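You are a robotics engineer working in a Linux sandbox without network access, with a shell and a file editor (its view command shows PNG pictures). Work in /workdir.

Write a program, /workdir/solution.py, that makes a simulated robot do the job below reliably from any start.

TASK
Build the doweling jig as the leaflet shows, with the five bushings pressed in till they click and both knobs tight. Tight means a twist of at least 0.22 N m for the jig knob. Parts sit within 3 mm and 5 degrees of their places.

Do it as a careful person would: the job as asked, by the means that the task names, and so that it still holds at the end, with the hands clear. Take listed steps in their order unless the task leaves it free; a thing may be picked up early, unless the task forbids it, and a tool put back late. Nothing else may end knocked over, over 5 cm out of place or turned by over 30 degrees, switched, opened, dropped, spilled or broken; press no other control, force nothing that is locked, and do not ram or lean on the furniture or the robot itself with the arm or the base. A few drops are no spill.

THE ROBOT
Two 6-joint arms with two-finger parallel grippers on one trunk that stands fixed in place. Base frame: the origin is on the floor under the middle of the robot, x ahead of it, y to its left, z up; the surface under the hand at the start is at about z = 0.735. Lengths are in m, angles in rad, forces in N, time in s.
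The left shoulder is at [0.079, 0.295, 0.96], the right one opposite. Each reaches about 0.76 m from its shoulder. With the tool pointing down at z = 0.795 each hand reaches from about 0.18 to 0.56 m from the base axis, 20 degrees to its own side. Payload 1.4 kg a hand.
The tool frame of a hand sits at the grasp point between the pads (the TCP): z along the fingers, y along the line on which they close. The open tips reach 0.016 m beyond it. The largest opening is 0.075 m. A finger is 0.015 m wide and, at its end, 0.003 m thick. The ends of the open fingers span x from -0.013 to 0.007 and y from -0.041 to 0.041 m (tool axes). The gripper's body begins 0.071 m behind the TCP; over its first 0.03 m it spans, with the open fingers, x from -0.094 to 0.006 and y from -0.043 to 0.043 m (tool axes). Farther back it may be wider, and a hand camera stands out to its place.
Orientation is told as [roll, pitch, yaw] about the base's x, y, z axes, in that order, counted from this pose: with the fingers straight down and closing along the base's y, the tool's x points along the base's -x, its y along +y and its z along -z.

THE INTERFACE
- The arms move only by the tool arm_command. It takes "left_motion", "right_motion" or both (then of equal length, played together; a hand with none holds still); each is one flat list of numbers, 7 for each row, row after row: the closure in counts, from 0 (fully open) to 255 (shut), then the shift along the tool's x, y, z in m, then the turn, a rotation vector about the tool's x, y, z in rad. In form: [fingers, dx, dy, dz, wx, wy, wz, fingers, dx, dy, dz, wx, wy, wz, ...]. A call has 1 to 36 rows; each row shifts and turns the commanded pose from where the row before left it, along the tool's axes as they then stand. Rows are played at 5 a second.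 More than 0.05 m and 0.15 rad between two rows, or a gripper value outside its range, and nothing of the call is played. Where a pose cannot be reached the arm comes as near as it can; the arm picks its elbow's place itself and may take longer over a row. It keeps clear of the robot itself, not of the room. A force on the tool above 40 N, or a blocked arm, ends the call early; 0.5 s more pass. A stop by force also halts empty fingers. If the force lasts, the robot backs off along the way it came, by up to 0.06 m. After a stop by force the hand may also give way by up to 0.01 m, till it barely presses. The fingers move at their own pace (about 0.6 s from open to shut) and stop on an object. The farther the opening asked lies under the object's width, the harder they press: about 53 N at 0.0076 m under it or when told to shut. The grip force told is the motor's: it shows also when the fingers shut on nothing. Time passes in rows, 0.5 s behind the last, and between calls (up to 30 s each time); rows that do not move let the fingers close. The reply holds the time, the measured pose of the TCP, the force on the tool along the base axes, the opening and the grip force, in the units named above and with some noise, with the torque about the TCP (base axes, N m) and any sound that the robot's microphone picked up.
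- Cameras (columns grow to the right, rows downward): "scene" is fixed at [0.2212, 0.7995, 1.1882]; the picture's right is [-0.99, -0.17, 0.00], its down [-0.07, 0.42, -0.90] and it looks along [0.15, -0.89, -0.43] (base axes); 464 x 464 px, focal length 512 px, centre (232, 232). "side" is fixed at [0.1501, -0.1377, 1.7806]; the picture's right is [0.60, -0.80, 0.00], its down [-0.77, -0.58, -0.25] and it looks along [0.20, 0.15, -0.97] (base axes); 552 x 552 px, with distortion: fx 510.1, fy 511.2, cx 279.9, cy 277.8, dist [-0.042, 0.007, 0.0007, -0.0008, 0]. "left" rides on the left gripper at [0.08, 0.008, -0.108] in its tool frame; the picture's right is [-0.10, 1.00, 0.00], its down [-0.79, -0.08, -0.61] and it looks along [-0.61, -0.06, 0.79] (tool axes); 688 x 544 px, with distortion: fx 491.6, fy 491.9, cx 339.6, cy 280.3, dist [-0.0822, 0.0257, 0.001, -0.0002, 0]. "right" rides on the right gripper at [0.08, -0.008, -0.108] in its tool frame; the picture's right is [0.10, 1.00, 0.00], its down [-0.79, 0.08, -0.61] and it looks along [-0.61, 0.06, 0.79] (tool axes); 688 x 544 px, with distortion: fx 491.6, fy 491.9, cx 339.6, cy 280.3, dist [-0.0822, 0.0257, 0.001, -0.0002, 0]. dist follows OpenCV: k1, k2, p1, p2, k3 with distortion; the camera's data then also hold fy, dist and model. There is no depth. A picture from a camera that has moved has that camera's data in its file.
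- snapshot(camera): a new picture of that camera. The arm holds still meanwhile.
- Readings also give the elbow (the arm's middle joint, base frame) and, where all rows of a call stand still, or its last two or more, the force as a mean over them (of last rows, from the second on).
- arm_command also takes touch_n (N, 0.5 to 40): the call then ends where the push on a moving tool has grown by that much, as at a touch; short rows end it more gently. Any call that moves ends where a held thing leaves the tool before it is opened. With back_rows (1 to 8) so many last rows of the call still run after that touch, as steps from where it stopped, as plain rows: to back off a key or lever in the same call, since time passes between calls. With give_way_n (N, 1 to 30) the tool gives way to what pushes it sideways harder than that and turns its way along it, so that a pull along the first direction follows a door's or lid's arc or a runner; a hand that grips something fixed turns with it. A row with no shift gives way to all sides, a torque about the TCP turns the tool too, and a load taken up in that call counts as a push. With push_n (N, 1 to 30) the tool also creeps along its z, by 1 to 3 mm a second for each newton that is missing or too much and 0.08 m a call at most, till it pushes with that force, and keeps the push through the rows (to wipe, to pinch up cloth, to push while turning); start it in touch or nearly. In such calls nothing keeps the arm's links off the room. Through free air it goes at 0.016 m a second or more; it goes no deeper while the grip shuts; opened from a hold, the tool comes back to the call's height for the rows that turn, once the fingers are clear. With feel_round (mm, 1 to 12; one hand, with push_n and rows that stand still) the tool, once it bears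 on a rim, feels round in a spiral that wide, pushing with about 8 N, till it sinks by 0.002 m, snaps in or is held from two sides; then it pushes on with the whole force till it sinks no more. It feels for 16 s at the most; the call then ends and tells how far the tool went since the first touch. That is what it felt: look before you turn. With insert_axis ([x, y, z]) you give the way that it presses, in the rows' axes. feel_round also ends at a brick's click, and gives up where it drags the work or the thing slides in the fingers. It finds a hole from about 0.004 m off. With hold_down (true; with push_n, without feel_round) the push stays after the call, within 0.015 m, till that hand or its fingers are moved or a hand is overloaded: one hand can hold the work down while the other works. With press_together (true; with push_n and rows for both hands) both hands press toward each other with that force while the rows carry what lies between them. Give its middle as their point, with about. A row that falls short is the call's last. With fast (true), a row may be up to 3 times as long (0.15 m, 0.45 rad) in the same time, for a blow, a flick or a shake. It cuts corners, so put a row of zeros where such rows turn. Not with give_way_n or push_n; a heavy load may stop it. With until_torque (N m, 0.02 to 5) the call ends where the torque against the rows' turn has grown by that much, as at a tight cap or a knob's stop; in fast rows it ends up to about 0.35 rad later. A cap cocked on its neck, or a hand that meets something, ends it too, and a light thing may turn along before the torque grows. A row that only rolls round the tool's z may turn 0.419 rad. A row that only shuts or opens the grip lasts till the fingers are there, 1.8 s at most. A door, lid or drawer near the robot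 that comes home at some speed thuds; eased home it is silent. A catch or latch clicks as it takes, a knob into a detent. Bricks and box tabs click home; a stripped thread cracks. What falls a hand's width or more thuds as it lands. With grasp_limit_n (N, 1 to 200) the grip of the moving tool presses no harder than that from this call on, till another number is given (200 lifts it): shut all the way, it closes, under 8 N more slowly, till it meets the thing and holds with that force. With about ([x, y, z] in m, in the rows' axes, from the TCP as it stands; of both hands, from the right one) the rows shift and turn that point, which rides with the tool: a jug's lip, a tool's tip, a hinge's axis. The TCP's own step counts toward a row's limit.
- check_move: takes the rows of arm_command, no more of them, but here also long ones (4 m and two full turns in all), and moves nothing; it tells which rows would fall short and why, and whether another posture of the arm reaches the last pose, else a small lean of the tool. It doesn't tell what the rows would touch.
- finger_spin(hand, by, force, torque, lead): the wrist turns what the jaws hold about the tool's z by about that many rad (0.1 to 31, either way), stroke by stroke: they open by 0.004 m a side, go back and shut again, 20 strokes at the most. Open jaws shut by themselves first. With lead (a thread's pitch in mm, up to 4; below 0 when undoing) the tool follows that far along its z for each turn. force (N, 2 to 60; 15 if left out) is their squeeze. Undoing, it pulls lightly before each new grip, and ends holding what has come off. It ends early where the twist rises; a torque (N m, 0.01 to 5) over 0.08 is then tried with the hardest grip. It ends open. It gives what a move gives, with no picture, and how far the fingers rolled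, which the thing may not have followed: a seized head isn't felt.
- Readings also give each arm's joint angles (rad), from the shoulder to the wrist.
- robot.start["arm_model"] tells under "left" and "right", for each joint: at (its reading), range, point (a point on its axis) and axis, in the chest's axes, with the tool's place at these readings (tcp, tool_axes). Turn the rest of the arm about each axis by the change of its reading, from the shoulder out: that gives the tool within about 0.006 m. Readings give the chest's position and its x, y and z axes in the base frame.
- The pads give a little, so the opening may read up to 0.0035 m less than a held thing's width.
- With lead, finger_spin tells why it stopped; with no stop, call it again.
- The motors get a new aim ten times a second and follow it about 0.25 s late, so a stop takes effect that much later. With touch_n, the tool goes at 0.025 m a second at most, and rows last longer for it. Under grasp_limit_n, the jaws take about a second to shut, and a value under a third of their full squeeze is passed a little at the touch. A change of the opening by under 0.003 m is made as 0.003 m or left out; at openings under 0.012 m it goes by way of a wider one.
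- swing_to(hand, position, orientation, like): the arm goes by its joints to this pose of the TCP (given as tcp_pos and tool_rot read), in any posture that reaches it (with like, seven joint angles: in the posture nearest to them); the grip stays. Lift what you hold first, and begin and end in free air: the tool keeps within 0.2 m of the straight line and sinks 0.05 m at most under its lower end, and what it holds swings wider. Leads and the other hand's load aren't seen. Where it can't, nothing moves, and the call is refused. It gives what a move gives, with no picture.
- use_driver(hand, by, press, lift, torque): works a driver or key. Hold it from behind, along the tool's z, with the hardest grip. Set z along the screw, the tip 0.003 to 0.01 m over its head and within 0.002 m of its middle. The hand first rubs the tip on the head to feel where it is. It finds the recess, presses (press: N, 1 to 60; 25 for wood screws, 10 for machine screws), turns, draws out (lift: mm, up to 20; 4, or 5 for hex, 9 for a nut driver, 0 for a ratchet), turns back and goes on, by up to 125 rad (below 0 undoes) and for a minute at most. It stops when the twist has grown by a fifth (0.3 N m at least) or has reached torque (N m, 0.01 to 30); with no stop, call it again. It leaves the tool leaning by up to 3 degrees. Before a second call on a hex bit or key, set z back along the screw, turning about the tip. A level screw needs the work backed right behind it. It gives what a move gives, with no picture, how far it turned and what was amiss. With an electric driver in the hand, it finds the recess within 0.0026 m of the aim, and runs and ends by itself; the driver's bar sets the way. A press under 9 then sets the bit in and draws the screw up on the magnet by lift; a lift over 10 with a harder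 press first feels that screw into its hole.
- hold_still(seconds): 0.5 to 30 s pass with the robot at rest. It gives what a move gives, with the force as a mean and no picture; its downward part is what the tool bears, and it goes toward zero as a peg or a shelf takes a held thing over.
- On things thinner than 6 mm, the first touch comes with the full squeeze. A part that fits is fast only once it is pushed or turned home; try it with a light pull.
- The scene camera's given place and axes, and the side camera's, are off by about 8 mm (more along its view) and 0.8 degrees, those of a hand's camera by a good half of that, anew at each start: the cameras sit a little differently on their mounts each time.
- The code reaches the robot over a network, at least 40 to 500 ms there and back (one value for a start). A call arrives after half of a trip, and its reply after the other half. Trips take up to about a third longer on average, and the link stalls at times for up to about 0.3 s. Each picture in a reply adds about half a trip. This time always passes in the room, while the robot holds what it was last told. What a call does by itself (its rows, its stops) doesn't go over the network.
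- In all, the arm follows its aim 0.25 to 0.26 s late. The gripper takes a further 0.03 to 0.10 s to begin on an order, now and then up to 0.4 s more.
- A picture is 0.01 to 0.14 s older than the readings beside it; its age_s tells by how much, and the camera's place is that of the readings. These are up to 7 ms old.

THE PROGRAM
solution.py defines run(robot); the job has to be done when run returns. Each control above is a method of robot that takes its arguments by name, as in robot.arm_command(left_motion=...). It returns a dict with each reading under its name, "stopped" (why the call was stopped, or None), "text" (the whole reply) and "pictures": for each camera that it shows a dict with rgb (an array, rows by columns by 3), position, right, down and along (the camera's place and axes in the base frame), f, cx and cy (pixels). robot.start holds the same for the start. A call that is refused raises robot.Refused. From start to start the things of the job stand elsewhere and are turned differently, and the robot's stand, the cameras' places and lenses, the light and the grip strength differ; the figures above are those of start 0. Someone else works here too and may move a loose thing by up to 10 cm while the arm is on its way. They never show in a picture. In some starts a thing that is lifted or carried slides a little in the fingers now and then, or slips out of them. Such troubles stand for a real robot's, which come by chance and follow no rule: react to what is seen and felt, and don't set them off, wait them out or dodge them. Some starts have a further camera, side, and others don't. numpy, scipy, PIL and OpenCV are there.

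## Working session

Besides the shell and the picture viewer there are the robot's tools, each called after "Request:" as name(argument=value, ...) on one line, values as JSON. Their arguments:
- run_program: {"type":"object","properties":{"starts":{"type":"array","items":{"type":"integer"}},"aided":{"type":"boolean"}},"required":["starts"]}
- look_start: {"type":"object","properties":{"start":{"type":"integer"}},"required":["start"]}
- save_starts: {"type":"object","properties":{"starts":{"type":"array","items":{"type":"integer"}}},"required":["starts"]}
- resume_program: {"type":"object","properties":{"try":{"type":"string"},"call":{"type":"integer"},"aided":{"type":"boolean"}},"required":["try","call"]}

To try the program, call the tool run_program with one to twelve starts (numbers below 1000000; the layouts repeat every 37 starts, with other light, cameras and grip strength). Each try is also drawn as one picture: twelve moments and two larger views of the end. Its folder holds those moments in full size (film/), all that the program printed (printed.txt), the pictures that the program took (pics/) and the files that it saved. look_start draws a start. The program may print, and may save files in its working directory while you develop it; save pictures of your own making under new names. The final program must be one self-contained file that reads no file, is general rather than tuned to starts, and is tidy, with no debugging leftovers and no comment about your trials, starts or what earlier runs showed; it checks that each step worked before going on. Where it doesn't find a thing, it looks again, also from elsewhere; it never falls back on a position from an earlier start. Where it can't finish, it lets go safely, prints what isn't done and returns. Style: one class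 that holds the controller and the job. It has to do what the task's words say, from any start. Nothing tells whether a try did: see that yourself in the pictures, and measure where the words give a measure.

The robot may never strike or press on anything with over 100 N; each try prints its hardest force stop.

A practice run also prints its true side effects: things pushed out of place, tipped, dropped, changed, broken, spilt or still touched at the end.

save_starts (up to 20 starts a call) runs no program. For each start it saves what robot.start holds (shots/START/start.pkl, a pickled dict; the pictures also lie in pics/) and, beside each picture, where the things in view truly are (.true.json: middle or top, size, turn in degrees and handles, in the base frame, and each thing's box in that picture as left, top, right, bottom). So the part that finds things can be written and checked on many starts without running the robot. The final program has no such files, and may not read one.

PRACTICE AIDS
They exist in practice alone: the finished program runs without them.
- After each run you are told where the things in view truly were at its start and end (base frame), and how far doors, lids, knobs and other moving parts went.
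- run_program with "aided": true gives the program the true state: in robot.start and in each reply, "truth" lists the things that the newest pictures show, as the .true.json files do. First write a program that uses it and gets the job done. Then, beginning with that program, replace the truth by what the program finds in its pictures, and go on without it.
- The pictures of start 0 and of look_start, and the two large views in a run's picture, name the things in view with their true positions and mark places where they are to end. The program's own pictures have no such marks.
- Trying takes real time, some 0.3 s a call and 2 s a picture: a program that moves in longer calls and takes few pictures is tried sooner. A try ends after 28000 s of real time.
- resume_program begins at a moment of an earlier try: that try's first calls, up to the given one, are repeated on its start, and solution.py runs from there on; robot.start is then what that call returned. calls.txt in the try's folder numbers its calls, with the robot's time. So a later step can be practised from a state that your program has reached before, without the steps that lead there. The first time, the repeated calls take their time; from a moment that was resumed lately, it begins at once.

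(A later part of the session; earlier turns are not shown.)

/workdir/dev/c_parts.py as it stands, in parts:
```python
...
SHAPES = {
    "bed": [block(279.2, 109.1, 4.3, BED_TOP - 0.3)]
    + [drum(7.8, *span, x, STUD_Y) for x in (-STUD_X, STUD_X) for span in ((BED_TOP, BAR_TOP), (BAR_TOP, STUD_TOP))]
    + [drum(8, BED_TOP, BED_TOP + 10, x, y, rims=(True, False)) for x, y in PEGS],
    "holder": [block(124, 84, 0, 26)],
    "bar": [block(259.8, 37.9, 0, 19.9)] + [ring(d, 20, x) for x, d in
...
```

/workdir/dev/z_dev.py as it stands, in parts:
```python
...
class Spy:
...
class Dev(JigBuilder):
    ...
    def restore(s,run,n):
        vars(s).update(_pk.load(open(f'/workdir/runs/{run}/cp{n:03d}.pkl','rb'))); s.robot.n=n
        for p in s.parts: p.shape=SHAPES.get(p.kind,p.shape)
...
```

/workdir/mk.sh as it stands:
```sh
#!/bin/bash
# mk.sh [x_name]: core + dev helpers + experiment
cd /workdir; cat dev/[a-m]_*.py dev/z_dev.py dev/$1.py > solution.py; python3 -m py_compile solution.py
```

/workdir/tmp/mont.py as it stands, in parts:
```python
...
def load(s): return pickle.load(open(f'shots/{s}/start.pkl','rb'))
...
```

```bash
cd /workdir && cat dev/g_move.py dev/h_plan.py dev/i_act.py dev/z_dev.py dev/x_try.py
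```

```text
    # ------------------------------------------------------------ moving

    def call(self, control, **arguments):
        self.reading = getattr(self.robot, control)(**arguments)
        return self.reading["stopped"]

    def rows(self, hand, stops, step=0.045, straight=True):
        """Rows that lead the tool from where it is through these true poses, straight or by its joints."""
        here, joints, rows = self.read_tool(hand), self.joints(hand), []
        for stop in stops:
            aim = self.joints_for(hand, stop)
            start, whole = here, twist_between(here, chain(hand, aim)[0])
            count = int(max(norm(whole[:3]) / step, norm(whole[3:]) / (3.1 * step))) + 1
            while True:
                shares = np.arange(1, count + 1) / count
                way = [here] + [twisted(start, whole * s) if straight else chain(hand, joints + (aim - joints) * s)[0]
                                for s in shares]
                steps = np.array([twist_between(np.eye(4), inverse(a) @ b) for a, b in zip(way, way[1:])])
                if (np.linalg.norm(steps.reshape(-1, 2, 3), axis=2) < (0.049, 0.148)).all():
                    break
                count += 1
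            rows += steps.tolist()
            here, joints = way[-1], aim
        return rows

    def play(self, rows, rest=1, **options):
        """Plays rows ({hand: rows}) and a few still ones behind them. Returns why it stopped early, or None."""
        count = max(map(len, rows.values())) + rest
        for first in range(0, count, 36):
            motions = {hand + "_motion": [float(number) for row in (own + [[0] * 6] * count)[:count][first:first + 36]
                                          for number in (self.closure[hand], *row)] for hand, own in rows.items()}
            if self.call("arm_command", **motions, **options):
                return self.reading["stopped"]

    def look(self, hand):
        view = self.make_view(hand, self.robot.snapshot(camera=hand)["pictures"][hand])
        self.take_in(view)
        return view

    def set_jaws(self, hand, width):
        self.closure[hand] = float(np.clip(255 * (1 - width / OPEN), 0, 255))

    def work_jaws(self, hand, width):
        self.set_jaws(hand, width)
        self.play({hand: [[0] * 6]}, rest=1)
        return self.reading[hand + "_gripper_width"]

    def lifted(self, hand, tool, points, height):
        """A pose in reach, about above this one, at which all the hand's points are so high over the bench."""
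        raised = shifted(tool, UP * max(TABLE + height - place(tool, points)[:, 2].min(), 0))
        inward = (shoulder(hand) - tool[:3, 3]) * (1, 1, 0)
        tries = np.array([shifted(raised, inward / norm(inward) * pull) for pull in (0, 0.02, 0.05, 0.08, -0.03, 0.12, -0.07, 0.16)])
        return tries[np.argmax(np.minimum(self.margin(hand, tries), 0.05))]

    def travel(self, hand, goal):
        """Takes the hand and what it holds through free air to this pose."""
        held = [part for part in self.parts if part.parent == hand]
        points, slack = gripper_points(max(self.reading[hand + "_gripper_width"], OPEN * (1 - self.closure[hand] / 255)))
        for part in held:
            body = np.vstack([outline(part.shape, eye, 0.008)[0] for eye in (UP, -UP)])
            points, slack = np.vstack([points, place(part.frame, body)]), np.r_[slack, np.full(len(body), 2 * MM)]
        start, best = self.tool(hand), None
        for height in 0, 0.08, 0.14, 0.18, 0.23:
            stops = [self.lifted(hand, end, points, height) for end in (start, goal) if height] + [goal]
            postures = [self.joints(hand)] + [self.joints_for(hand, stop) for stop in stops]
            way = np.array([self.true_chain(hand, joints)[0] for a, b in zip(postures, postures[1:])
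                            for joints in np.linspace(a, b, 2 + int(abs(b - a).max() / 0.04))])
            room = self.room(points @ way[:, :3, :3].swapaxes(1, 2) + way[:, None, :3, 3], slack, held)
            needed = np.min([room[end] + 0.2 * np.linalg.norm(way[:, :3, 3] - way[end, :3, 3], axis=1) for end in (0, -1)], 0)
            spare = min((room - np.minimum(needed, 0.022)).min() + 2 * MM, 0)
            if best is None or spare > best[0]:
                best = spare, stops
            if spare == 0:
                break
        stops = [stop for stop, last in zip(best[1], [start] + best[1]) if stop is goal or norm(twist_between(last, stop)) > 5 * MM]
        if self.play({hand: self.rows(hand, stops, straight=False)}):
            raise Mishap(f"the {hand} arm was stopped on its way")

    def settle(self, hand, aim, across=0.6 * MM, along=1.5 * MM, points=((0, 0, 0.01),), tries=5):
        """Works the soft arm up to this pose, till these points of the tool's frame are near enough. True if so."""
        for _ in range(tries):
            miss = place(self.tool(hand), points) - place(aim, points)
            if np.hypot(miss[:, 0], miss[:, 1]).max() < across and abs(miss[:, 2]).max() < along:
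                return True
            self.play({hand: self.rows(hand, [aim], 0.015)})
        return False

    def make_way(self, hand):
        """Parks the other arm."""
        other = HANDS[hand == "left"]
        parked = pose((0.24, 0.42 * SIDE[other], 0.99), rot_z(0.5 * SIDE[other]) @ DOWN)
        if norm(self.tool(other)[:3, 3] - parked[:3, 3]) > 0.04:
            self.travel(other, parked)

    # ------------------------------------------------------------ planning

    def room(self, points, slack, but=()):
        """The least room that each set of points has, beyond its slack, from the bench and the things on it."""
        flat = points.reshape(-1, 3)
        room = np.minimum(flat[:, 2] - TABLE, 0.05)
        near = flat[:, 0] < 0.23
        room[near] = np.minimum(room[near], distance_to(PLINTH, flat[near]) + 4 * MM)
        for part in self.parts:
            if part not in but:
                frame = self.where(part)
                near = ((flat - frame[:3, 3])**2).sum(1) < (RADIUS[part.kind] + 0.035)**2
                if near.any():
                    room[near] = np.minimum(room[near], distance_to(part.shape, local(frame, flat[near])))
        return (room.reshape(points.shape[:-1]) - slack).min(-1)

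    def margin(self, hand, tools):
        """How far the arm is from the ends of its range with the tool truly at these poses."""
        return joint_margin(solve_joints(hand, inverse(self.trunk(hand)) @ tools) - self.calibration[hand][:6])

    def rate(self, hand, tools, width, part, rise, aslant=False):
        """The cost of each pose for the hand, opened so wide: infinite where it is out of reach or something is in the
        way. The hand comes from rise above it or, if aslant, along its fingers."""
        width = np.broadcast_to(width, tools.shape[:-2]).ravel()
        _, first, back = np.unique(np.c_[tools.reshape(-1, 16), width].round(4) + 0.0, axis=0, return_index=True, return_inverse=True)
        way = np.repeat(tools.reshape(-1, 4, 4)[first, None], 3, 1)
        away = -way[:, :1, :3, 2] if aslant else UP
        way[..., :3, 3] += 4 * MM * UP + away * np.array([[0], [min(0.02, rise / 2)], [rise]])
        margin, lean = self.margin(hand, way).min(1), np.arccos(-way[:, 0, 2, 2].clip(-1, 1))
        cost, reached = np.full(len(way), np.inf), np.flatnonzero((margin > 0.04) & (lean < 66 * DEG))
        shut, slack = gripper_points(0)
        opening = gripper_points(1)[0] - shut
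        for some in np.array_split(reached, len(reached) // 200 + 1):
            points = shut + opening * width[first[some], None, None, None]
            room = self.room(points @ way[some, :, :3, :3].swapaxes(-1, -2) + way[some, :, None, :3, 3], slack, [part]).min(1)
            cost[some] = np.where(room > 0, np.maximum(1.5 - room / (2.5 * MM), 0), np.inf)
        cost += np.maximum(1.5 - 6 * margin, 0) + lean**2
        return cost[back.ravel()].reshape(tools.shape[:-2])

    def taking_costs(self, hand, part, frames, wanted=True):
        """For the part at each of these frames: the cost of taking it by each grip, from above and aslant."""
        grip = grips_for(part)
        usable = np.broadcast_to(wanted, grip.cost.shape)
        costs = np.full((2, len(frames), len(usable)), np.inf)
        for aslant in (0, 1)[:1 + (len(frames) == 1)]:
            tools = frames[:, None] @ grip.take[usable]
            costs[aslant][:, usable] = self.rate(hand, tools, grip.width[usable] + 2 * GAP, part, HOVER, aslant) + 0.3 * aslant
        return costs + grip.cost

    def placing_costs(self, hand, part, frames, rise, wanted):
        """The cost of setting the part down at each of these frames in each grip."""
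        grip = grips_for(part)
        costs = np.full((len(frames), len(wanted)), np.inf)
        costs[:, wanted] = self.rate(hand, frames[:, None] @ grip.hold[wanted], grip.width[wanted] + 2 * LET_GO, part, rise)
        return costs

    def cheapest(self, part, taking, frames, rise, onward=0.0):
        """The cheapest move of the part, in one grip, to one of the frames."""
        grip, best = grips_for(part), Record(cost=np.inf)
        for hand in HANDS:
            first = taking[hand].min(0)
            total = self.placing_costs(hand, part, frames, rise, np.isfinite(first)) + first + np.reshape(onward, (-1, 1))
            if total.min() < best.cost:
                goal, index = np.unravel_index(total.argmin(), total.shape)
                best = Record(cost=total.min(), part=part, hand=hand, take=grip.take[index], hold=grip.hold[index],
                              width=grip.width[index], aslant=taking[hand][:, index].argmin(), goal=goal, stage=None)
        return best

    def free_spots(self, part):
        """Spots on the bench, well apart, that are handy and clear enough to set the part down."""
        spots = np.array([(x, y, TABLE + 0.008) for x in np.arange(0.26, 0.53, 0.015) for y in np.arange(-0.5, 0.33, 0.015)])
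        spots = spots[[cv2.pointPolygonTest(self.bench_area, spot[:2], False) > 0 for spot in spots]]
        clear = np.min([distance_to(other.shape, local(self.where(other), spots)) for other in self.parts if other is not part], 0)
        rating, chosen = np.minimum(clear, 0.065) - 0.12 * np.hypot(spots[:, 0] - 0.36, 0.4 * (spots[:, 1] - part.frame[1, 3])), []
        for index in np.argsort(-rating):
            if clear[index] > 0.026 and all(norm(spots[index] - spot) > 0.05 for spot in chosen):
                chosen.append(spots[index])
        return [spot * (1, 1, 0) for spot in chosen]

    def plan(self, parts, goals, rise):
        """The best next move to bring one of the parts to one of the goals: straight there, or first to a spot
        on the bench where either hand can take it in a better grip."""
        taking = [{hand: self.taking_costs(hand, part, self.where(part)[None])[:, 0] for hand in HANDS} for part in parts]
        best = min((self.cheapest(part, costs, goals, rise) for part, costs in zip(parts, taking)), key=lambda move: move.cost)
        if best.cost < DEAR:
            return best
        for part, costs in zip(parts, taking):
            rests = np.array(RESTS[part.kind])
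            every = np.ones(len(grips_for(part).hold), bool)
            last = {hand: self.placing_costs(hand, part, goals, rise, every).min(0) for hand in HANDS}
            for tried, spot in enumerate(self.free_spots(part)):
                if not np.isfinite(list(costs.values())).any() or best.cost < DEAR - 1.5 + 0.25 * tried:
                    break
                frames = np.array([shifted(frame, spot) for frame in rests])
                body = outline(part.shape[:1], UP, 0.01)[0]
                frames = frames[self.room(np.array([place(frame, body) + 0.012 * UP for frame in frames]), 8 * MM, [part]) > 0]
                if len(frames):
                    onward = np.min([(self.taking_costs(hand, part, frames, np.isfinite(last[hand]))[0] + last[hand]).min(1)
                                     for hand in HANDS], 0)
                    good = np.argsort(onward)[:8]
                    move = self.cheapest(part, costs, frames[good], HOVER, onward[good] + DETOUR)
                    if move.cost < best.cost:
                        best, move.stage = move, frames[good[move.goal]]
        return best

    # ------------------------------------------------------------ handling parts

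    def carry_over(self, part, parent, spread):
        """From now on the part rides with this parent."""
        frame = self.where(part)
        part.parent = parent
        part.frame = inverse(self.origin(part)) @ frame
        self.forget(part, spread)

    def pick(self, move):
        part, hand = move.part, move.hand

        def aim(back):
            tool = self.where(part) @ move.take
            return shifted(tool, back * (-tool[:3, 2] if move.aslant else UP))

        self.make_way(hand)
        self.set_jaws(hand, move.width + 2 * GAP + 0.012)
        self.travel(hand, aim(HOVER))
        self.loosen(part, on_bench(2 * MM, 0))
        if self.sight(self.look(hand), part, 0.3) < 0.3:
            raise Mishap(f"the {part.kind} is not where it was")
        self.set_jaws(hand, move.width + 2 * GAP)
        self.settle(hand, aim(0.03), 2 * MM, 5 * MM)
        self.settle(hand, aim(0.008), 1 * MM, 3 * MM)
        self.settle(hand, aim(0), 1 * MM, 1 * MM)
        width = self.work_jaws(hand, 0)
        if not -5 * MM < width - move.width < 3 * MM:
            raise Mishap(f"the fingers missed the {part.kind}")
        self.carry_over(part, hand, np.r_[np.array([1, 0.5, 1]) * MM, np.array([0.7, 1.5, 0.7]) * DEG])
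        nominal = inverse(move.hold)
        part.frame = shifted(nominal, (part.frame[:3, 3] - nominal[:3, 3]) * (1, 0, 1))
        tool = self.tool(hand)
        self.play({hand: self.rows(hand, [shifted(tool, 0.008 * UP), shifted(tool, 0.008 * UP + HOVER * (-tool[:3, 2] if move.aslant else UP))], 0.025)}, rest=0)


# ==== development only ====
import pickle as _pk, time as _time, os as _os, re as _re
np.set_printoptions(precision=2, suppress=True, linewidth=170)
class Spy:
    def __init__(s, robot, n=0):
        s.r=robot; s.start=robot.start; s.Refused=robot.Refused; s.n=n; s.f=open('log.pkl','wb'); s.put('start',{},robot.start); s.truth=robot.start.get('truth')
    def put(s,name,kw,o):
        o=dict(o); o['pictures']={k:{a:b for a,b in p.items() if a!='rgb'} for k,p in o.get('pictures',{}).items()}; o.pop('arm_model',None)
        _pk.dump((s.n,name,kw,o),s.f); s.f.flush()
    def __getattr__(s,name):
        def f(**kw):
            o=getattr(s.r,name)(**kw); s.n+=1; s.put(name,kw,o)
            if o.get('truth'): s.truth=o['truth']
            return o
        return f
START=int(_re.findall(r'start(\d+)',_os.getcwd())[-1]) if 'start' in _os.getcwd() else 0
_NAMES={'jig bed':'bed','jig fence':'fence','jig stop':'stop','guide bar':'bar','turned spacer':'spacer','thick jig washer':'washer','small drill bushing':'small bushing','medium drill bushing':'medium bushing','large drill bushing':'large bushing','jig knob':'knob','bushing holder':'holder'}
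def _truth_frame(t):
    k=_NAMES[t['name']]; c=np.array(t['centre']); yaw=t['yaw']*DEG
    if k=='stop': yaw+=np.pi/2
    if 'bushing' in k: return shifted(pose(axes=rot_z(yaw+np.pi))@RESTS[k][0],(*c[:2],0))
    return pose((*c[:2],TABLE),rot_z(yaw))
def _plain(x):
    if isinstance(x,Record): return ('R',{k:_plain(v) for k,v in vars(x).items() if k!='identity'})
    return x
class Dev(JigBuilder):
    quiet=False; trace_calls=False
    def note(s,*a): print(f"[{s.robot.n} {s.reading['t']:.0f}s]",*a,flush=True)
    def call(s,control,**kw):
        r=super().call(control,**kw); extra=[l for l in s.reading['text'].split('\n') if not _re.match(r'(t:|left_|right_|chest|left joints|right joints|stops so far)',l)]
        if r or extra: s.note('  !',control,r,extra)
        return r
    def sight(s,view,part,needed=0.4):
        a=s.where(part,view); t=s.true_chain(view.hand,view.joints)[0]; r=super().sight(view,part,needed); b=s.where(part,view); t2=s.true_chain(view.hand,view.joints)[0]
        if not s.quiet:
            d=twist_between(inverse(t)@a,inverse(t2)@b); s.note(f'  sight {part.kind} {r:.2f} in tool',d[:3]/MM,d[3:]/DEG)
            s.shown=(view,); s.draw(view)
        return r
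    def draw(s,view):
        im=view.rgb[...,::-1].copy()
        for p in s.parts:
            e=s.visible_edges(view,p)
            if len(e[0]):
                for u in trace(view,s.camera(view),s.where(p,view),*e)[1]: cv2.circle(im,tuple(int(k) for k in np.round(u).clip(-9,1e4)),0,(255,0,255),-1)
        cv2.imwrite(f'v{view.n:03d}.jpg',im[::-1,::-1],[1,93])
    def look(s,hand):
        v=super().look(hand); v.n=s.robot.n
        if not s.quiet: _pk.dump((s.state(),{k:x for k,x in vars(v).items() if k in('hand','joints','width','focal','centre','rgb','n')}),open(f'view{v.n:03d}.pkl','wb'))
        return v
    def state(s):
        return _pk.dumps({k:v for k,v in vars(s).items() if k not in('robot','reading','shown','views')}|{'reading':{k:v for k,v in s.reading.items() if k not in('pictures','arm_model')}})
    def checkpoint(s,tag):
        open(f'cp{s.robot.n:03d}.pkl','wb').write(s.state()); s.note('== checkpoint',tag)
    def restore(s,run,n):
        vars(s).update(_pk.load(open(f'/workdir/runs/{run}/cp{n:03d}.pkl','rb'))); s.robot.n=n
        for p in s.parts: p.shape=SHAPES.get(p.kind,p.shape)
    def cheat_survey(s):
        s.quiet=True; V=[]
        for i in range(6):
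            s.play({h:s.rows(h,[pose(c[:3],rot_z(c[4])@rot_y(c[3])@DOWN)],straight=False) for h in HANDS for c in [SURVEY[h][i]]},rest=2)
            V+=[s.look(h) for h in HANDS]
        for i in(1,6,3,4,5,0,2,7,8,9,10,11):
            v=V[i]; s.renew_play(v.hand,v.joints); s.find_bed(v) if i in(1,6) else s.sight(v,s.bed,0.55)
        TR=_pk.load(open('/workdir/tmp/T.pkl','rb'))[START%37]; G=s.bed.frame@inverse(_truth_frame([t for t in TR if t['name']=='jig bed'][0]))
        for t in TR:
            k=_NAMES.get(t['name'])
            if k and k!='bed':
                p=s.add(new_part(k,G@_truth_frame(t)),on_bench(2*MM,(2 if k in('knob','stop','fence','bar','holder') or t['tilt'] else 0)*DEG))
                for v in s.best_views(V,p.frame[:3,3]+0.02*UP): s.renew_play(v.hand,v.joints); s.sight(v,p,0.55)
        s.bench_area=cv2.convexHull(np.array([p.frame[:2,3] for p in s.parts],np.float32)); s.quiet=False
SURVEY = {
    "left": ((0.35, 0.33, 1.01, -0.35, -1.3), (0.4, 0.31, 0.98, 0.15, -1.3), (0.36, 0.19, 1.03, -0.3, -1.3),
             (0.36, 0.09, 1.01, -0.15, -1.2), (0.46, 0.08, 0.97, -0.25, 0.1), (0.45, 0.16, 0.99, 0.3, 1.6)),
    "right": ((0.42, -0.39, 0.98, -0.25, 1.3), (0.44, -0.29, 0.98, -0.15, 1.4), (0.42, -0.16, 1.0, 0.25, -1.6),
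              (0.46, -0.27, 0.97, -0.05, -1.6), (0.39, -0.41, 0.97, 0.05, -1.7), (0.39, -0.39, 0.99, 0.25, -1.9)),
}
def insert(J,move,S):
    part,hand=move.part,move.hand; bar=J.seats[4].part
    def aim(h): return shifted(J.bed.frame@S.frames[move.goal],h*UP)@inverse(part.frame)
    def off():
        e=twist_between(S.frames[move.goal],inverse(J.bed.frame)@J.where(part)); return np.r_[e[:3]/MM,e[3:]/DEG],J.reading[hand+'_force']
    tip=-0.018*('bushing' in part.kind)
    if 'bushing' in part.kind: S.frames[:,:2,3]=place(bar.frame,(S.frames[0,0,3]*np.sign(bar.frame[0,0]),0,0))[:2]
    J.travel(hand,aim(S.entry+0.022)); J.settle(hand,aim(S.entry+0.012),3*MM,5*MM)
    for h in 0.002,:
        v=J.look(hand); J.sight(v,J.bed); J.sight(v,bar); J.sight(v,part,0.3)
        pts=place(part.frame,[(0,0,tip)])
        ok=J.settle(hand,aim(S.entry+h),0.5*MM,1.5*MM,pts); J.note('  settled',ok,*off())
    J.sight(J.look(hand),part,0.3)
    for h in np.arange(S.entry-0.005,0.002,-0.004):
        J.play({hand:J.rows(hand,[aim(h)],0.004)},rest=2); J.note(f'  down to {h/MM:.0f}',*off())
        if off()[0][2]*MM>h+0.004:
            d=J.tool(hand)[:3,:3].T@-UP
            J.play({hand:[[0]*6]},push_n=8,feel_round=3,insert_axis=d.tolist()); J.note('  felt',*off()); break
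    v=J.look(hand); J.sight(v,part,0.3)
    J.carry_over(part,J.bed,np.r_[1,1,2,0,0,0]*MM+np.r_[0,0,0,1,1,0]*DEG)
    J.work_jaws(hand,move.width+2*LET_GO)
    J.play({hand:J.rows(hand,[shifted(J.tool(hand),UP*0.03)],0.015)})
    v=J.look(hand); J.sight(v,J.bed); J.sight(v,part,0.3); J.note('  placed',*off()); S.part=part
def press(J,hand,S,lean,force):
    part=S.part; top=place(J.where(part),(0,0,0.009)); top[2]=place(J.bed.frame,(0,0,0.101))[2]
    yaw=heading(top-shoulder(hand)); R=rot_z(yaw)@rot_y(lean*DEG)@DOWN
    T=pose(top-R@(np.array([0.8+6*min(1,abs(lean)/10),0,16])*MM),R)
    J.set_jaws(hand,HEADS[part.kind]*MM-0.008); J.travel(hand,shifted(T,0.03*UP)); J.sight(J.look(hand),J.bed); J.settle(hand,shifted(T,0.008*UP))
    def off(): e=twist_between(T,J.tool(hand)); return np.r_[e[:3]/MM,e[3:]/DEG],J.reading[hand+'_force']
    for f in force:
        J.play({hand:[[0]*6]*5},push_n=f,insert_axis=(R.T@-UP).tolist()); J.note('  pressed',f,*off())
    J.look(hand); J.play({hand:J.rows(hand,[shifted(T,UP*0.03)],0.015)}); J.note('  back',*off())
    J.set_jaws(hand,0.04); J.play({hand:J.rows(hand,[shifted(T,UP*0.03)],0.015)})
    v=J.look(hand); J.sight(v,J.bed); J.loosen(part,(0,0,0.002,0,0,0)); J.sight(v,part,0.3); J.note('  now',part.frame[:3,3]/MM)
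def run(robot):
    J=Dev(Spy(robot)); J.restore('010_start14',155)
    for S,lean in zip((J.seats[7],J.seats[6],J.seats[8]),(0,-25,0)):
        J.checkpoint(S.kind); goals=J.bed.frame@S.frames; goals[:,2,3]+=0.006
        move=J.plan([p for p in J.parts if p.kind==S.kind and p.parent is None],goals,S.entry+0.006)
        J.note('plan',S.kind,move.hand,round(move.cost,1),'stage',move.stage is not None,'lean',np.arccos(-move.hold[2,2])/DEG)
        J.pick(move); J.note('  width',J.reading[move.hand+'_gripper_width'],J.reading[move.hand+'_grasp_force'])
        insert(J,move,S); press(J,move.hand,S,lean,(6,12,20,30))
    J.checkpoint('end')
```

```bash
cd /workdir && cat dev/lab.py dev/shapefit.py; cat tmp/t8.py; cat tmp/t13.py; ls runs; ls runs/010_start14 | head -50; tail -40 runs/010_start14/printed.txt
```

```text
import sys,pickle,time,glob,os
D='/workdir/dev/'
FILES=sorted(glob.glob(D+'[a-m]_*.py'))
exec(compile(''.join(open(f).read() for f in FILES),'sol','exec'))
np.set_printoptions(precision=2,suppress=True,linewidth=170)
TRUTH=pickle.load(open('/workdir/tmp/T.pkl','rb'))
NAMES={'jig bed':'bed','jig fence':'fence','jig stop':'stop','guide bar':'bar','turned spacer':'spacer','thick jig washer':'washer','small drill bushing':'small bushing','medium drill bushing':'medium bushing','large drill bushing':'large bushing','jig knob':'knob','bushing holder':'holder'}
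def fake(start): return JigBuilder(Record(start=start))
def load_view(J,l):
    h=l['hand']; J.reading=dict(J.reading); J.reading.update({h+'_tcp_pos':l['p'],h+'_tool_rot':l['rpy'],h+'_gripper_width':l['w']})
    return J.make_view(h,l['pic'])
def overlay(J,view,sc=1,parts=None,flip=True):
    im=cv2.resize(view.rgb,None,fx=sc,fy=sc,interpolation=cv2.INTER_CUBIC)[...,::-1].copy()
    for p in parts or (J.parts+[new_part('fingers',np.eye(4),view.hand)]*(view.width>0.07)):
        e=J.visible_edges(view,p)
        if len(e[0])==0: continue
        for u in trace(view,J.camera(view),J.where(p,view),*e)[1]:
            cv2.circle(im,tuple(int(k) for k in np.round((u+0.5)*sc-0.5).clip(-9,1e4)),int(sc>2),(255,0,0),-1)
    return im[::-1,::-1].copy() if flip else im
def sheet(ims,cols,out='/workdir/tmp/m.png'):
    H=max(i.shape[0] for i in ims);W=max(i.shape[1] for i in ims)
    ims=[np.pad(i,((0,H-i.shape[0]),(0,W-i.shape[1]),(0,0))) for i in ims]
    while len(ims)%cols: ims.append(ims[0]*0)
    cv2.imwrite(out,np.vstack([np.hstack(ims[i:i+cols]) for i in range(0,len(ims),cols)]))
def load_log(run):
    out=[]; f=open(f'/workdir/runs/{run}/log.pkl','rb')
    files=sorted([g for g in glob.glob(f'/workdir/runs/{run}/pics/*.png') if g.endswith(('left.png','right.png'))],key=lambda g:(int(os.path.basename(g).split('_')[0]),g))
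    while True:
        try: out.append(pickle.load(f))
        except EOFError: break
    shots=[e for e in out if e[1]=='snapshot' and e[2]['camera'] in HANDS]
    for e,g in zip(shots[::-1],files[::-1]): e[3]['pictures'][e[2]['camera']]['file']=g
    for h,g in zip(HANDS,files):
        if h in out[0][3]['pictures']: out[0][3]['pictures'][h]['file']=g
    return out
def with_rgb(o):
    o=dict(o); o['pictures']={k:dict(p,rgb=cv2.imread(p['file'])[...,::-1].copy()) for k,p in o['pictures'].items() if 'file' in p}; return o
def survey_views(run,count=12):
    L=load_log(run); J=fake(with_rgb(L[0][3])); V=[]
    for n,name,kw,o in L[1:]:
        if name=='snapshot':
            h=kw['camera']; V.append(J.make_view(h,with_rgb(o)['pictures'][h]))
            if len(V)==count: break
        elif 'left_tcp_pos' in o: J.reading=o
    return J,V
def truth_frame(t):
    k=NAMES[t['name']]; c=np.array(t['centre']); yaw=t['yaw']*DEG
    if k=='stop': yaw+=np.pi/2
    if 'bushing' in k: return shifted(pose(axes=rot_z(yaw+np.pi))@RESTS[k][0],(*c[:2],0))
    return pose((*c[:2],TABLE),rot_z(yaw))
def truth_scene(s):
    J=fake(pickle.load(open('/workdir/shots/6/start.pkl','rb')))
    for t in TRUTH[s]:
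        k=NAMES.get(t['name'])
        if k=='bed': J.bed.frame=truth_frame(t)
        elif k: J.add(new_part(k,truth_frame(t)),on_bench(.001,.01))
    J.bench_area=cv2.convexHull(np.array([p.frame[:2,3] for p in J.parts],np.float32))
    return J
def shapefit(obs,make,m,fixed=(),iters=(5,4,3,3,2,2),prior=(0.003,0.02),names=None,step=0.002):
    """obs: list of Record(view,camera,frame,others) ; frame refined per view; make(m)->shape"""
    m=np.array(m,float); n=len(m)
    for reach in iters:
        H=np.eye(n)*0.5; g=np.zeros(n); back=[]; res=[]
        for i in fixed: H[i,i]+=1e9
        for o in obs:
            eye=local(o.frame,o.camera[:3,3]); sh=make(m); P,T=outline(sh,eye,step)
            W,uv,nr=trace(o.view,o.camera,o.frame,P,T); ok=in_view(o.view,uv)&~crossed(sh,P,eye)
            for s2,f2 in o.others: ok&=~crossed(s2,local(f2,W),local(f2,o.camera[:3,3]))
            if ok.sum()<20: back.append(None); continue
            S=np.einsum('ni,nik->nk',nr,pixel_motion(o.view,o.camera,W)); Jm=np.zeros((len(P),n))
            for k in range(n):
                for e in(1e-4,-1e-4):
                    P2=outline(make(m+np.eye(n)[k]*e),eye,step)[0]
                    if len(P2)==len(P): Jm[:,k]=(S[:,:3]*((P2-P)@o.frame[:3,:3].T)).sum(1)/e; break
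            off,w=find_edges(o.view,uv,nr,reach); w=w*ok/(1+(3*off/reach)**2); res.append(np.median(abs(off[ok])))
            Jv=S@screws(o.frame[:3,3],np.eye(3)); pw=1/np.repeat(prior,3)**2
            if not hasattr(o,'f0'): o.f0=o.frame
            A=Jv.T@(Jv*w[:,None])+np.diag(pw); B=Jv.T@(Jm*w[:,None]); b=Jv.T@(w*off)-pw*twist_between(o.f0,o.frame); Ai=np.linalg.inv(A)
            H+=Jm.T@(Jm*w[:,None])-B.T@Ai@B; g+=Jm.T@(w*off)-B.T@Ai@b; back.append((Ai,B,b))
        d=np.linalg.solve(H,g); m+=d
        for o,k in zip(obs,back):
            if k: o.frame=twisted(o.frame,k[0]@(k[2]-k[1]@d))
    sd=np.sqrt(np.diag(np.linalg.inv(H)))
    print('res %.2f n=%d'%(np.median(res),len(res)),' '.join(f'{a}={b:.2f}({c:.2f})' for a,b,c in zip(names.split(),m,sd)))
    return m
def show(o,shape,centre,half=50,sc=4,step=0.0015):
    eye=local(o.frame,o.camera[:3,3]); P,T=outline(shape,eye,step); W,uv,nr=trace(o.view,o.camera,o.frame,P,T); uv=uv[~crossed(shape,P,eye)]
    c=project(o.view,o.camera,place(o.frame,np.array(centre)*MM)).round().astype(int)
    im=cv2.getRectSubPix(o.view.rgb,(2*half+1,2*half+1),(float(np.clip(c[0],0,687)),float(np.clip(c[1],0,543))))[...,::-1]; im=cv2.resize(im,None,fx=sc,fy=sc,interpolation=cv2.INTER_CUBIC)
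    for u in uv: cv2.circle(im,tuple(int(k) for k in np.round((u-c+half+0.5)*sc-0.5).clip(-9,1e4)),1,(255,0,0),-1)
    return im[::-1,::-1].copy()
def replay(run):
    L=pickle.load(open(f'runs/{run}/log.pkl','rb')); S=pickle.load(open('shots/6/start.pkl','rb'))
    S['pictures']={h:dict(S['pictures'][h],rgb=cv2.imread(f'runs/{run}/pics/000_{h}.png')[...,::-1]) for h in HANDS}
    J=fake(S)
    for h in HANDS: J.take_in(J.make_view(h,dict([l for l in L if l['hand']==h][0]['pic'],rgb=S['pictures'][h]['rgb'])))
    J.bed=J.add(new_part('bed',pose((0.382,-0.14,TABLE),rot_z(-96*DEG))),[.01,.01,.001,.001,.001,.05])
    return J,L
exec(open('/workdir/dev/lab.py').read())
rows=[]
for s in map(int,sys.argv[2:]):
    t0=time.time(); J,V=survey_views(f'007_start{s}')
    for v in V: J.take_in(v)
    for i in(1,6,3,4,5,0,2,7,8,9,10,11):
        v=V[i]; J.renew_play(v.hand,v.joints); (J.find_bed(v) or print('nobed',i)) if i in(1,6) else J.sight(v,J.bed,0.55)
    T=[t for t in TRUTH[s] if t['name']=='jig bed'][0]; G=J.bed.frame@inverse(pose((*T['centre'][:2],TABLE),rot_z(T['yaw']*DEG)))
    tr=[(NAMES[t['name']],place(G,t['centre'])) for t in TRUTH[s] if t['name'] in NAMES]
    def label(p):
        d,k=min((norm(c[:2]-p[:2]),k) for k,c in tr); return (k if d<0.02 else '-'),d
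    b=J.bench_map(V,0.012); out=[]
    for kind,size in(('bar',(0.262,0.04)),('holder',(0.126,0.086)),('fence',(0.172,0.026))):
        c=[]
        for sc,x,y,yaw in footprint_peaks(b.wood,b.known,size,np.arange(0,np.pi,4*DEG),4):
            vs=J.best_views(V,np.array([x,y,TABLE+0.02]))
            m,f=J.match(vs,kind,[pose((x,y,TABLE),rot_z(yaw+a*DEG)) for a in np.arange(-5,5.1,1.25)],0.009); c.append((m,sc,f,vs))
        c.sort(key=lambda k:-k[0]); m,sc,f,vs=c[0]; p=J.add(new_part(kind,f),on_bench(0.003,0.02)); sh=[J.sight(v,p,0.55) for v in V]
        out.append(f'{kind} {m:.2f}/{c[1][0]:.2f} {label(p.frame[:3,3])[1]/MM:.0f}mm {J.tint(vs[0],kind,p.frame)}')
    print(s,' | '.join(out),round(time.time()-t0,1))
    b=J.bench_map(V,0.008); pk=footprint_peaks(np.maximum(b.edgy,b.warm),b.known,(0.026,0.026),[0],60); found=0
    for rank,(sc,x,y,_) in enumerate(pk):
        sp=np.array([x,y,TABLE+0.01]); vs=J.best_views(V,sp); lab,d=label(sp); r={}
        if not vs: continue
        for kind,fr in RESTS.items():
            m,f=J.match(vs,kind,[shifted(f,(x,y,0)) for f in fr],0.0085); t=[J.tint(v,kind,f) for v in vs]; t=[k for k in t if k is not None]
            r[kind]=(m,np.mean(t,0) if t else np.zeros(3),label(f[:3,3]))
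        rows.append((s,rank,sc,x,y,lab,d,len(vs),r))
    print(len(pk),round(time.time()-t0,1))
pickle.dump(rows,open(sys.argv[1],'wb'))
exec(open('/workdir/dev/lab.py').read())
for s in map(int,sys.argv[1:]):
    J=truth_scene(s); out=[]; t0=time.time()
    for S in seats():
        goals=J.bed.frame@S.frames; lift=0.006*('bushing' in S.kind)+0.008*(S.kind=='knob'); goals[:,2,3]+=lift
        c=[p for p in J.parts if p.kind==S.kind and p.parent is None]
        if not c: out.append(S.kind[:3]+':none'); continue
        for k in range(3):
            m=J.plan(c,goals,S.entry+0.012-lift)
            if np.isfinite(m.cost) and m.stage is not None: m.part.frame=m.stage; out.append(f'[{m.hand[0]}{m.cost:.1f}>')
            else: break
        p=m.part if np.isfinite(m.cost) else c[0]
        if not np.isfinite(m.cost): out.append(f'**{S.kind}{p.frame[:2,3]} take:'+''.join(h[0] for h in HANDS if np.isfinite(J.taking_costs(h,p,p.frame[None])).any()))
        else: out.append(f'{m.hand[0]}{m.cost:.1f}')
        p.parent=J.bed; p.frame=S.frames[0]
    print(s,' '.join(out),f'{time.time()-t0:.0f}s',flush=True)
003_start6
004_start6
005_start43
005_start6
006_start3
007_start0
007_start1
007_start13
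007_start17
007_start20
007_start27
007_start29
007_start3
007_start30
007_start35
007_start36
007_start8
008_start1
008_start6
009_start6
010_start14
011_start14
calls.txt
cp018.pkl
cp046.pkl
cp072.pkl
cp102.pkl
cp128.pkl
cp155.pkl
film
film.png
log.pkl
pics
printed.txt
solution.py
v021.jpg
v029.jpg
v035.jpg
v043.jpg
v046.jpg
v048.jpg
v056.jpg
v062.jpg
v069.jpg
v072.jpg
v074.jpg
v086.jpg
v090.jpg
v099.jpg
v102.jpg
v104.jpg
v112.jpg
v118.jpg
v125.jpg
v128.jpg
v130.jpg
v139.jpg
v144.jpg
v152.jpg
v155.jpg
view021.pkl
view029.pkl
view035.pkl
view043.pkl
view046.pkl
view048.pkl
view056.pkl
view062.pkl
view069.pkl
view072.pkl
view074.pkl
view086.pkl
[128 156s] plan bar right 0.0 stage False lean 0.0
[129 160s]   ! arm_command None ['stops so far: 1, the hardest at 40 N']
[130 160s]   sight bar 0.98 in tool [-0.69  0.64 -0.37] [-0.01  0.04 -0.13]
[131 162s]   ! arm_command None ['stops so far: 1, the hardest at 40 N']
[132 163s]   ! arm_command None ['stops so far: 1, the hardest at 40 N']
[133 164s]   ! arm_command None ['stops so far: 1, the hardest at 40 N']
[134 165s]   ! arm_command None ['stops so far: 1, the hardest at 40 N']
[135 166s]   ! arm_command None ['stops so far: 1, the hardest at 40 N']
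[136 167s]   ! arm_command None ['stops so far: 1, the hardest at 40 N']
[136 167s]   width 0.0374 50.9
[137 170s]   ! arm_command None ['stops so far: 1, the hardest at 40 N']
[138 171s]   ! arm_command None ['stops so far: 1, the hardest at 40 N']
[139 171s]   sight bed 0.95 in tool [-0.26 -1.02 -2.03] [ 0.22 -0.06  0.11]
[139 171s]   sight bar 0.89 in tool [ 0.36  0.01 -0.32] [ 0.09 -0.18  0.17]
[140 172s]   ! arm_command None ['stops so far: 1, the hardest at 40 N']
[141 173s]   ! arm_command None ['stops so far: 1, the hardest at 40 N']
[142 174s]   ! arm_command None ['stops so far: 1, the hardest at 40 N']
[143 175s]   ! arm_command None ['stops so far: 1, the hardest at 40 N']
[143 175s]   settled True [ 0.3  -0.04 43.8  -0.13 -0.   -0.03] [1.4, 0.9, -1.0]
[144 175s]   sight bed 0.96 in tool [ 0.48 -0.34  1.22] [-0.01  0.06 -0.02]
[144 175s]   sight bar 0.83 in tool [ 0.   -0.03  0.  ] [ 0.09 -0.    0.  ]
[145 176s]   ! arm_command None ['stops so far: 1, the hardest at 40 N']
[146 177s]   ! arm_command None ['stops so far: 1, the hardest at 40 N']
[147 178s]   ! arm_command None ['stops so far: 1, the hardest at 40 N']
[147 178s]   settled True [-0.   -0.05 38.24 -0.09 -0.09  0.03] [-0.7, -0.1, -1.1]
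[148 179s]   ! arm_command None ['stops so far: 1, the hardest at 40 N']
[148 179s]   down to 30 [-1.32  0.8  32.14  0.02 -0.04  0.03] [-0.7, -0.6, -1.3]
[149 181s]   ! arm_command None ['stops so far: 1, the hardest at 40 N']
[149 181s]   down to 21 [ 0.04  0.08 21.23  0.02  0.13 -0.08] [-0.8, 0.2, -0.8]
[150 182s]   ! arm_command None ['stops so far: 1, the hardest at 40 N']
[150 182s]   down to 0 [ 0.7  -0.15  1.1   0.02  0.13 -0.08] [-0.4, -0.6, -0.8]
[151 184s]   ! arm_command None ['stops so far: 1, the hardest at 40 N']
[151 184s]   push [-0.03 -0.55 -0.6   0.02  0.13  0.04] [1.2, 0.2, 2.2]
[152 184s]   sight bar 0.89 in tool [-0.01 -0.02  0.  ] [ 0.06 -0.01 -0.01]
[153 185s]   ! arm_command None ['stops so far: 1, the hardest at 40 N']
[154 186s]   ! arm_command None ['stops so far: 1, the hardest at 40 N']
[155 186s]   sight bed 0.96 in tool [-0.37 -0.96  0.16] [ 0.14 -0.06  0.04]
[155 186s]   sight bar 0.91 in tool [ 0.4   0.3  -0.38] [-0.16  0.08 -0.12]
[155 186s]   placed [ 0.49 -0.33 -0.13  0.02  0.04  0.13] [-0.9, 0.0, -1.3]
[155 186s] == checkpoint end
```

```bash
cd /workdir && python3 - <<'E'
s=open('dev/z_dev.py').read()
s=s.replace("    def restore(s,run,n):\n        vars(s).update(_pk.load(open(f'/workdir/runs/{run}/cp{n:03d}.pkl','rb'))); s.robot.n=n\n        for p in s.parts: p.shape=SHAPES.get(p.kind,p.shape)\n",
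"    @classmethod\n    def restore(c,robot,run,n):\n        s=c.__new__(c); s.robot=Spy(robot,n); vars(s).update(_pk.load(open(f'/workdir/runs/{run}/cp{n:03d}.pkl','rb')))\n        for p in s.parts: p.shape=SHAPES.get(p.kind,p.shape)\n        return s\n")
open('dev/z_dev.py','w').write(s)
s=open('dev/x_try.py').read()
s=s.replace("J=Dev(Spy(robot)); J.restore('010_start14',155)","J=Dev.restore(robot,'010_start14',155)")
open('dev/x_try.py','w').write(s)
E
./mk.sh x_try
```

```text
(no output)
```

Request:
resume_program(try="010_start14", call=155)

```text
start 14: the program ran to its end; ended at 374 s after 119 calls; force stops 0; side effects: none; picture: runs/012_start14/film.png
truly, at the start (base frame, m): jig bed middle [0.432, -0.14, 0.79], turned -97.0 degrees; jig fence middle [0.541, -0.19, 0.751], turned -101.0 degrees; jig stop middle [0.515, -0.325, 0.749], turned 111.0 degrees; guide bar middle [0.312, -0.127, 0.745], turned -98.0 degrees; turned spacer middle [0.293, 0.1, 0.755], turned -123.0 degrees; thick jig washer middle [0.254, -0.371, 0.739], turned -139.0 degrees; turned spacer middle [0.243, -0.005, 0.755], turned -150.0 degrees; thick jig washer middle [0.279, -0.307, 0.739], turned 39.0 degrees; small drill bushing middle [0.307, 0.035, 0.743], turned 173.0 degrees; medium drill bushing middle [0.611, 0.075, 0.744], turned -76.0 degrees; large drill bushing middle [0.359, 0.065, 0.748], turned -27.0 degrees; medium drill bushing middle [0.322, 0.199, 0.744], turned 60.0 degrees; small drill bushing middle [0.536, 0.174, 0.743], turned -151.0 degrees; jig knob middle [0.238, -0.211, 0.748], turned 2.0 degrees; jig knob middle [0.342, -0.401, 0.748], turned -25.0 degrees; bushing holder middle [0.511, 0.089, 0.748], turned -88.0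 degrees
truly, at the end (base frame, m): jig bed middle [0.428, -0.139, 0.79], turned -95.0 degrees; jig fence middle [0.455, -0.141, 0.783], turned -95.0 degrees; jig stop middle [0.419, -0.068, 0.781], turned 85.0 degrees; guide bar middle [0.42, -0.138, 0.817], turned -95.0 degrees; turned spacer middle [0.43, -0.029, 0.787], turned -104.0 degrees; thick jig washer middle [0.254, -0.371, 0.739], turned -139.0 degrees; turned spacer middle [0.41, -0.248, 0.787], turned -104.0 degrees; thick jig washer middle [0.279, -0.307, 0.739], turned 39.0 degrees; small drill bushing middle [0.307, 0.035, 0.743], turned 173.0 degrees; medium drill bushing middle [0.515, -0.187, 0.744], turned -117.0 degrees; large drill bushing middle [0.42, -0.142, 0.833], turned 166.0 degrees; medium drill bushing middle [0.423, -0.105, 0.825], turned 88.0 degrees; small drill bushing middle [0.536, 0.174, 0.743], turned -151.0 degrees; jig knob middle [0.238, -0.211, 0.748], turned 2.0 degrees; jig knob middle [0.342, -0.401, 0.748], turned -25.0 degrees; bushing holder middle [0.511, 0.089, 0.748], turned -88.0 degrees
  2.03 -2.52  0.06] [-3.5, -0.3, 13.5]
[229 300s]   pressed 30 [ 36.06  13.06 -34.33   4.36  -7.39  -0.5 ] [2.3, 0.4, 5.5]
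[231 302s]   back [-19.06 -14.93   2.54  -4.06   6.71  -0.17] [0.8, 0.5, 0.0]
[233 303s]   sight bed 0.81 in tool [3.34 6.22 0.54] [-0.71  0.5  -0.86]
[233 303s]   sight medium bushing 0.74 in tool [-2.37  0.24 -5.46] [-0.12  0.05  0.1 ]
[233 303s]   now [-31.57  -7.14  94.55]
[233 303s] == checkpoint medium bushing
[233 303s] plan medium bushing left 2.7 stage False lean 50.0
[236 310s]   sight medium bushing 0.59 in tool [ 0.53 -0.43 -2.66] [0.14 0.01 0.24]
[244 319s]   width 0.0184 51.3
[247 325s]   sight bed 0.69 in tool [-4.03 -0.92 -0.13] [-0.08 -0.27  0.08]
[247 325s]   sight bar 0.70 in tool [ 1.36  0.07 -1.18] [ 0.29  1.12 -0.82]
[247 325s]   sight medium bushing 0.70 in tool [1.1  0.01 0.26] [-0.18  2.01  0.23]
[252 331s]   settled False [-0.95 -0.32 18.37 -0.11  0.35 -0.04] [-0.7, 0.4, -0.4]
[253 331s]   sight medium bushing 0.79 in tool [ 0.05  0.02 -0.06] [-0.09 -0.    0.12]
[254 332s]   down to 13 [ 0.83  0.54 18.39  0.39 -0.19  0.  ] [0.9, -1.8, 0.3]
[255 351s]   ! arm_command None ['the left tool went since the first touch: [-0.0003, -0.0001, -0.0015]']
[255 351s]   felt [  9.27   3.76  16.53  10.41 -10.24   2.54] [3.1, -1.0, 8.4]
[256 351s]   sight medium bushing 0.78 in tool [ 0.05  0.02 -0.11] [ 0.   -0.12  0.  ]
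[259 353s]   sight bed 0.84 in tool [-0.02  0.05 -1.42] [0.07 0.23 0.21]
[259 353s]   sight medium bushing 0.45 in tool [1.74 0.49 1.35] [-1.44  0.75  2.18]
[259 353s]   placed [ 8.83  3.96 14.37 10.23 -7.66  2.42] [3.5, -2.1, 1.3]
[260 357s]   ! arm_command None ['left hand out of reach, approached as far as the arm can: row 13 (row 13: joint 4 at its end (1 is at the shoulder); short by 0.03 m and 0.0 rad)']
[261 357s]   sight bed 0.82 in tool [ 3.44 -1.6   1.13] [ 0.58  0.36 -1.07]
[267 365s]   pressed 6 [-72.8   98.11 -40.63   0.16   0.23   0.11] [1.8, -1.0, 0.8]
[268 367s]   pressed 12 [-68.17  93.89 -54.26  -0.93  -1.12   0.09] [2.7, -3.2, 4.9]
[269 369s]   pressed 20 [-60.49  85.42 -60.15  -3.23  -3.23   0.17] [-2.9, 3.4, 11.1]
[270 371s]   pressed 30 [-60.37  84.47 -62.18  -3.14  -3.54   0.47] [-6.6, 7.4, 19.4]
[272 372s]   back [-71.65  98.24 -52.59   0.36   0.5   -0.46] [-0.1, -2.2, 3.4]
[274 374s]   sight bed 0.92 in tool [ 0.22 -0.6   0.02] [ 0.15 -0.17 -1.15]
[274 374s]   sight medium bushing 0.00 in tool [0. 0. 0.] [0. 0. 0.]
[274 374s]   now [ 42.78  -2.62 106.38]
[274 374s] == checkpoint end
```

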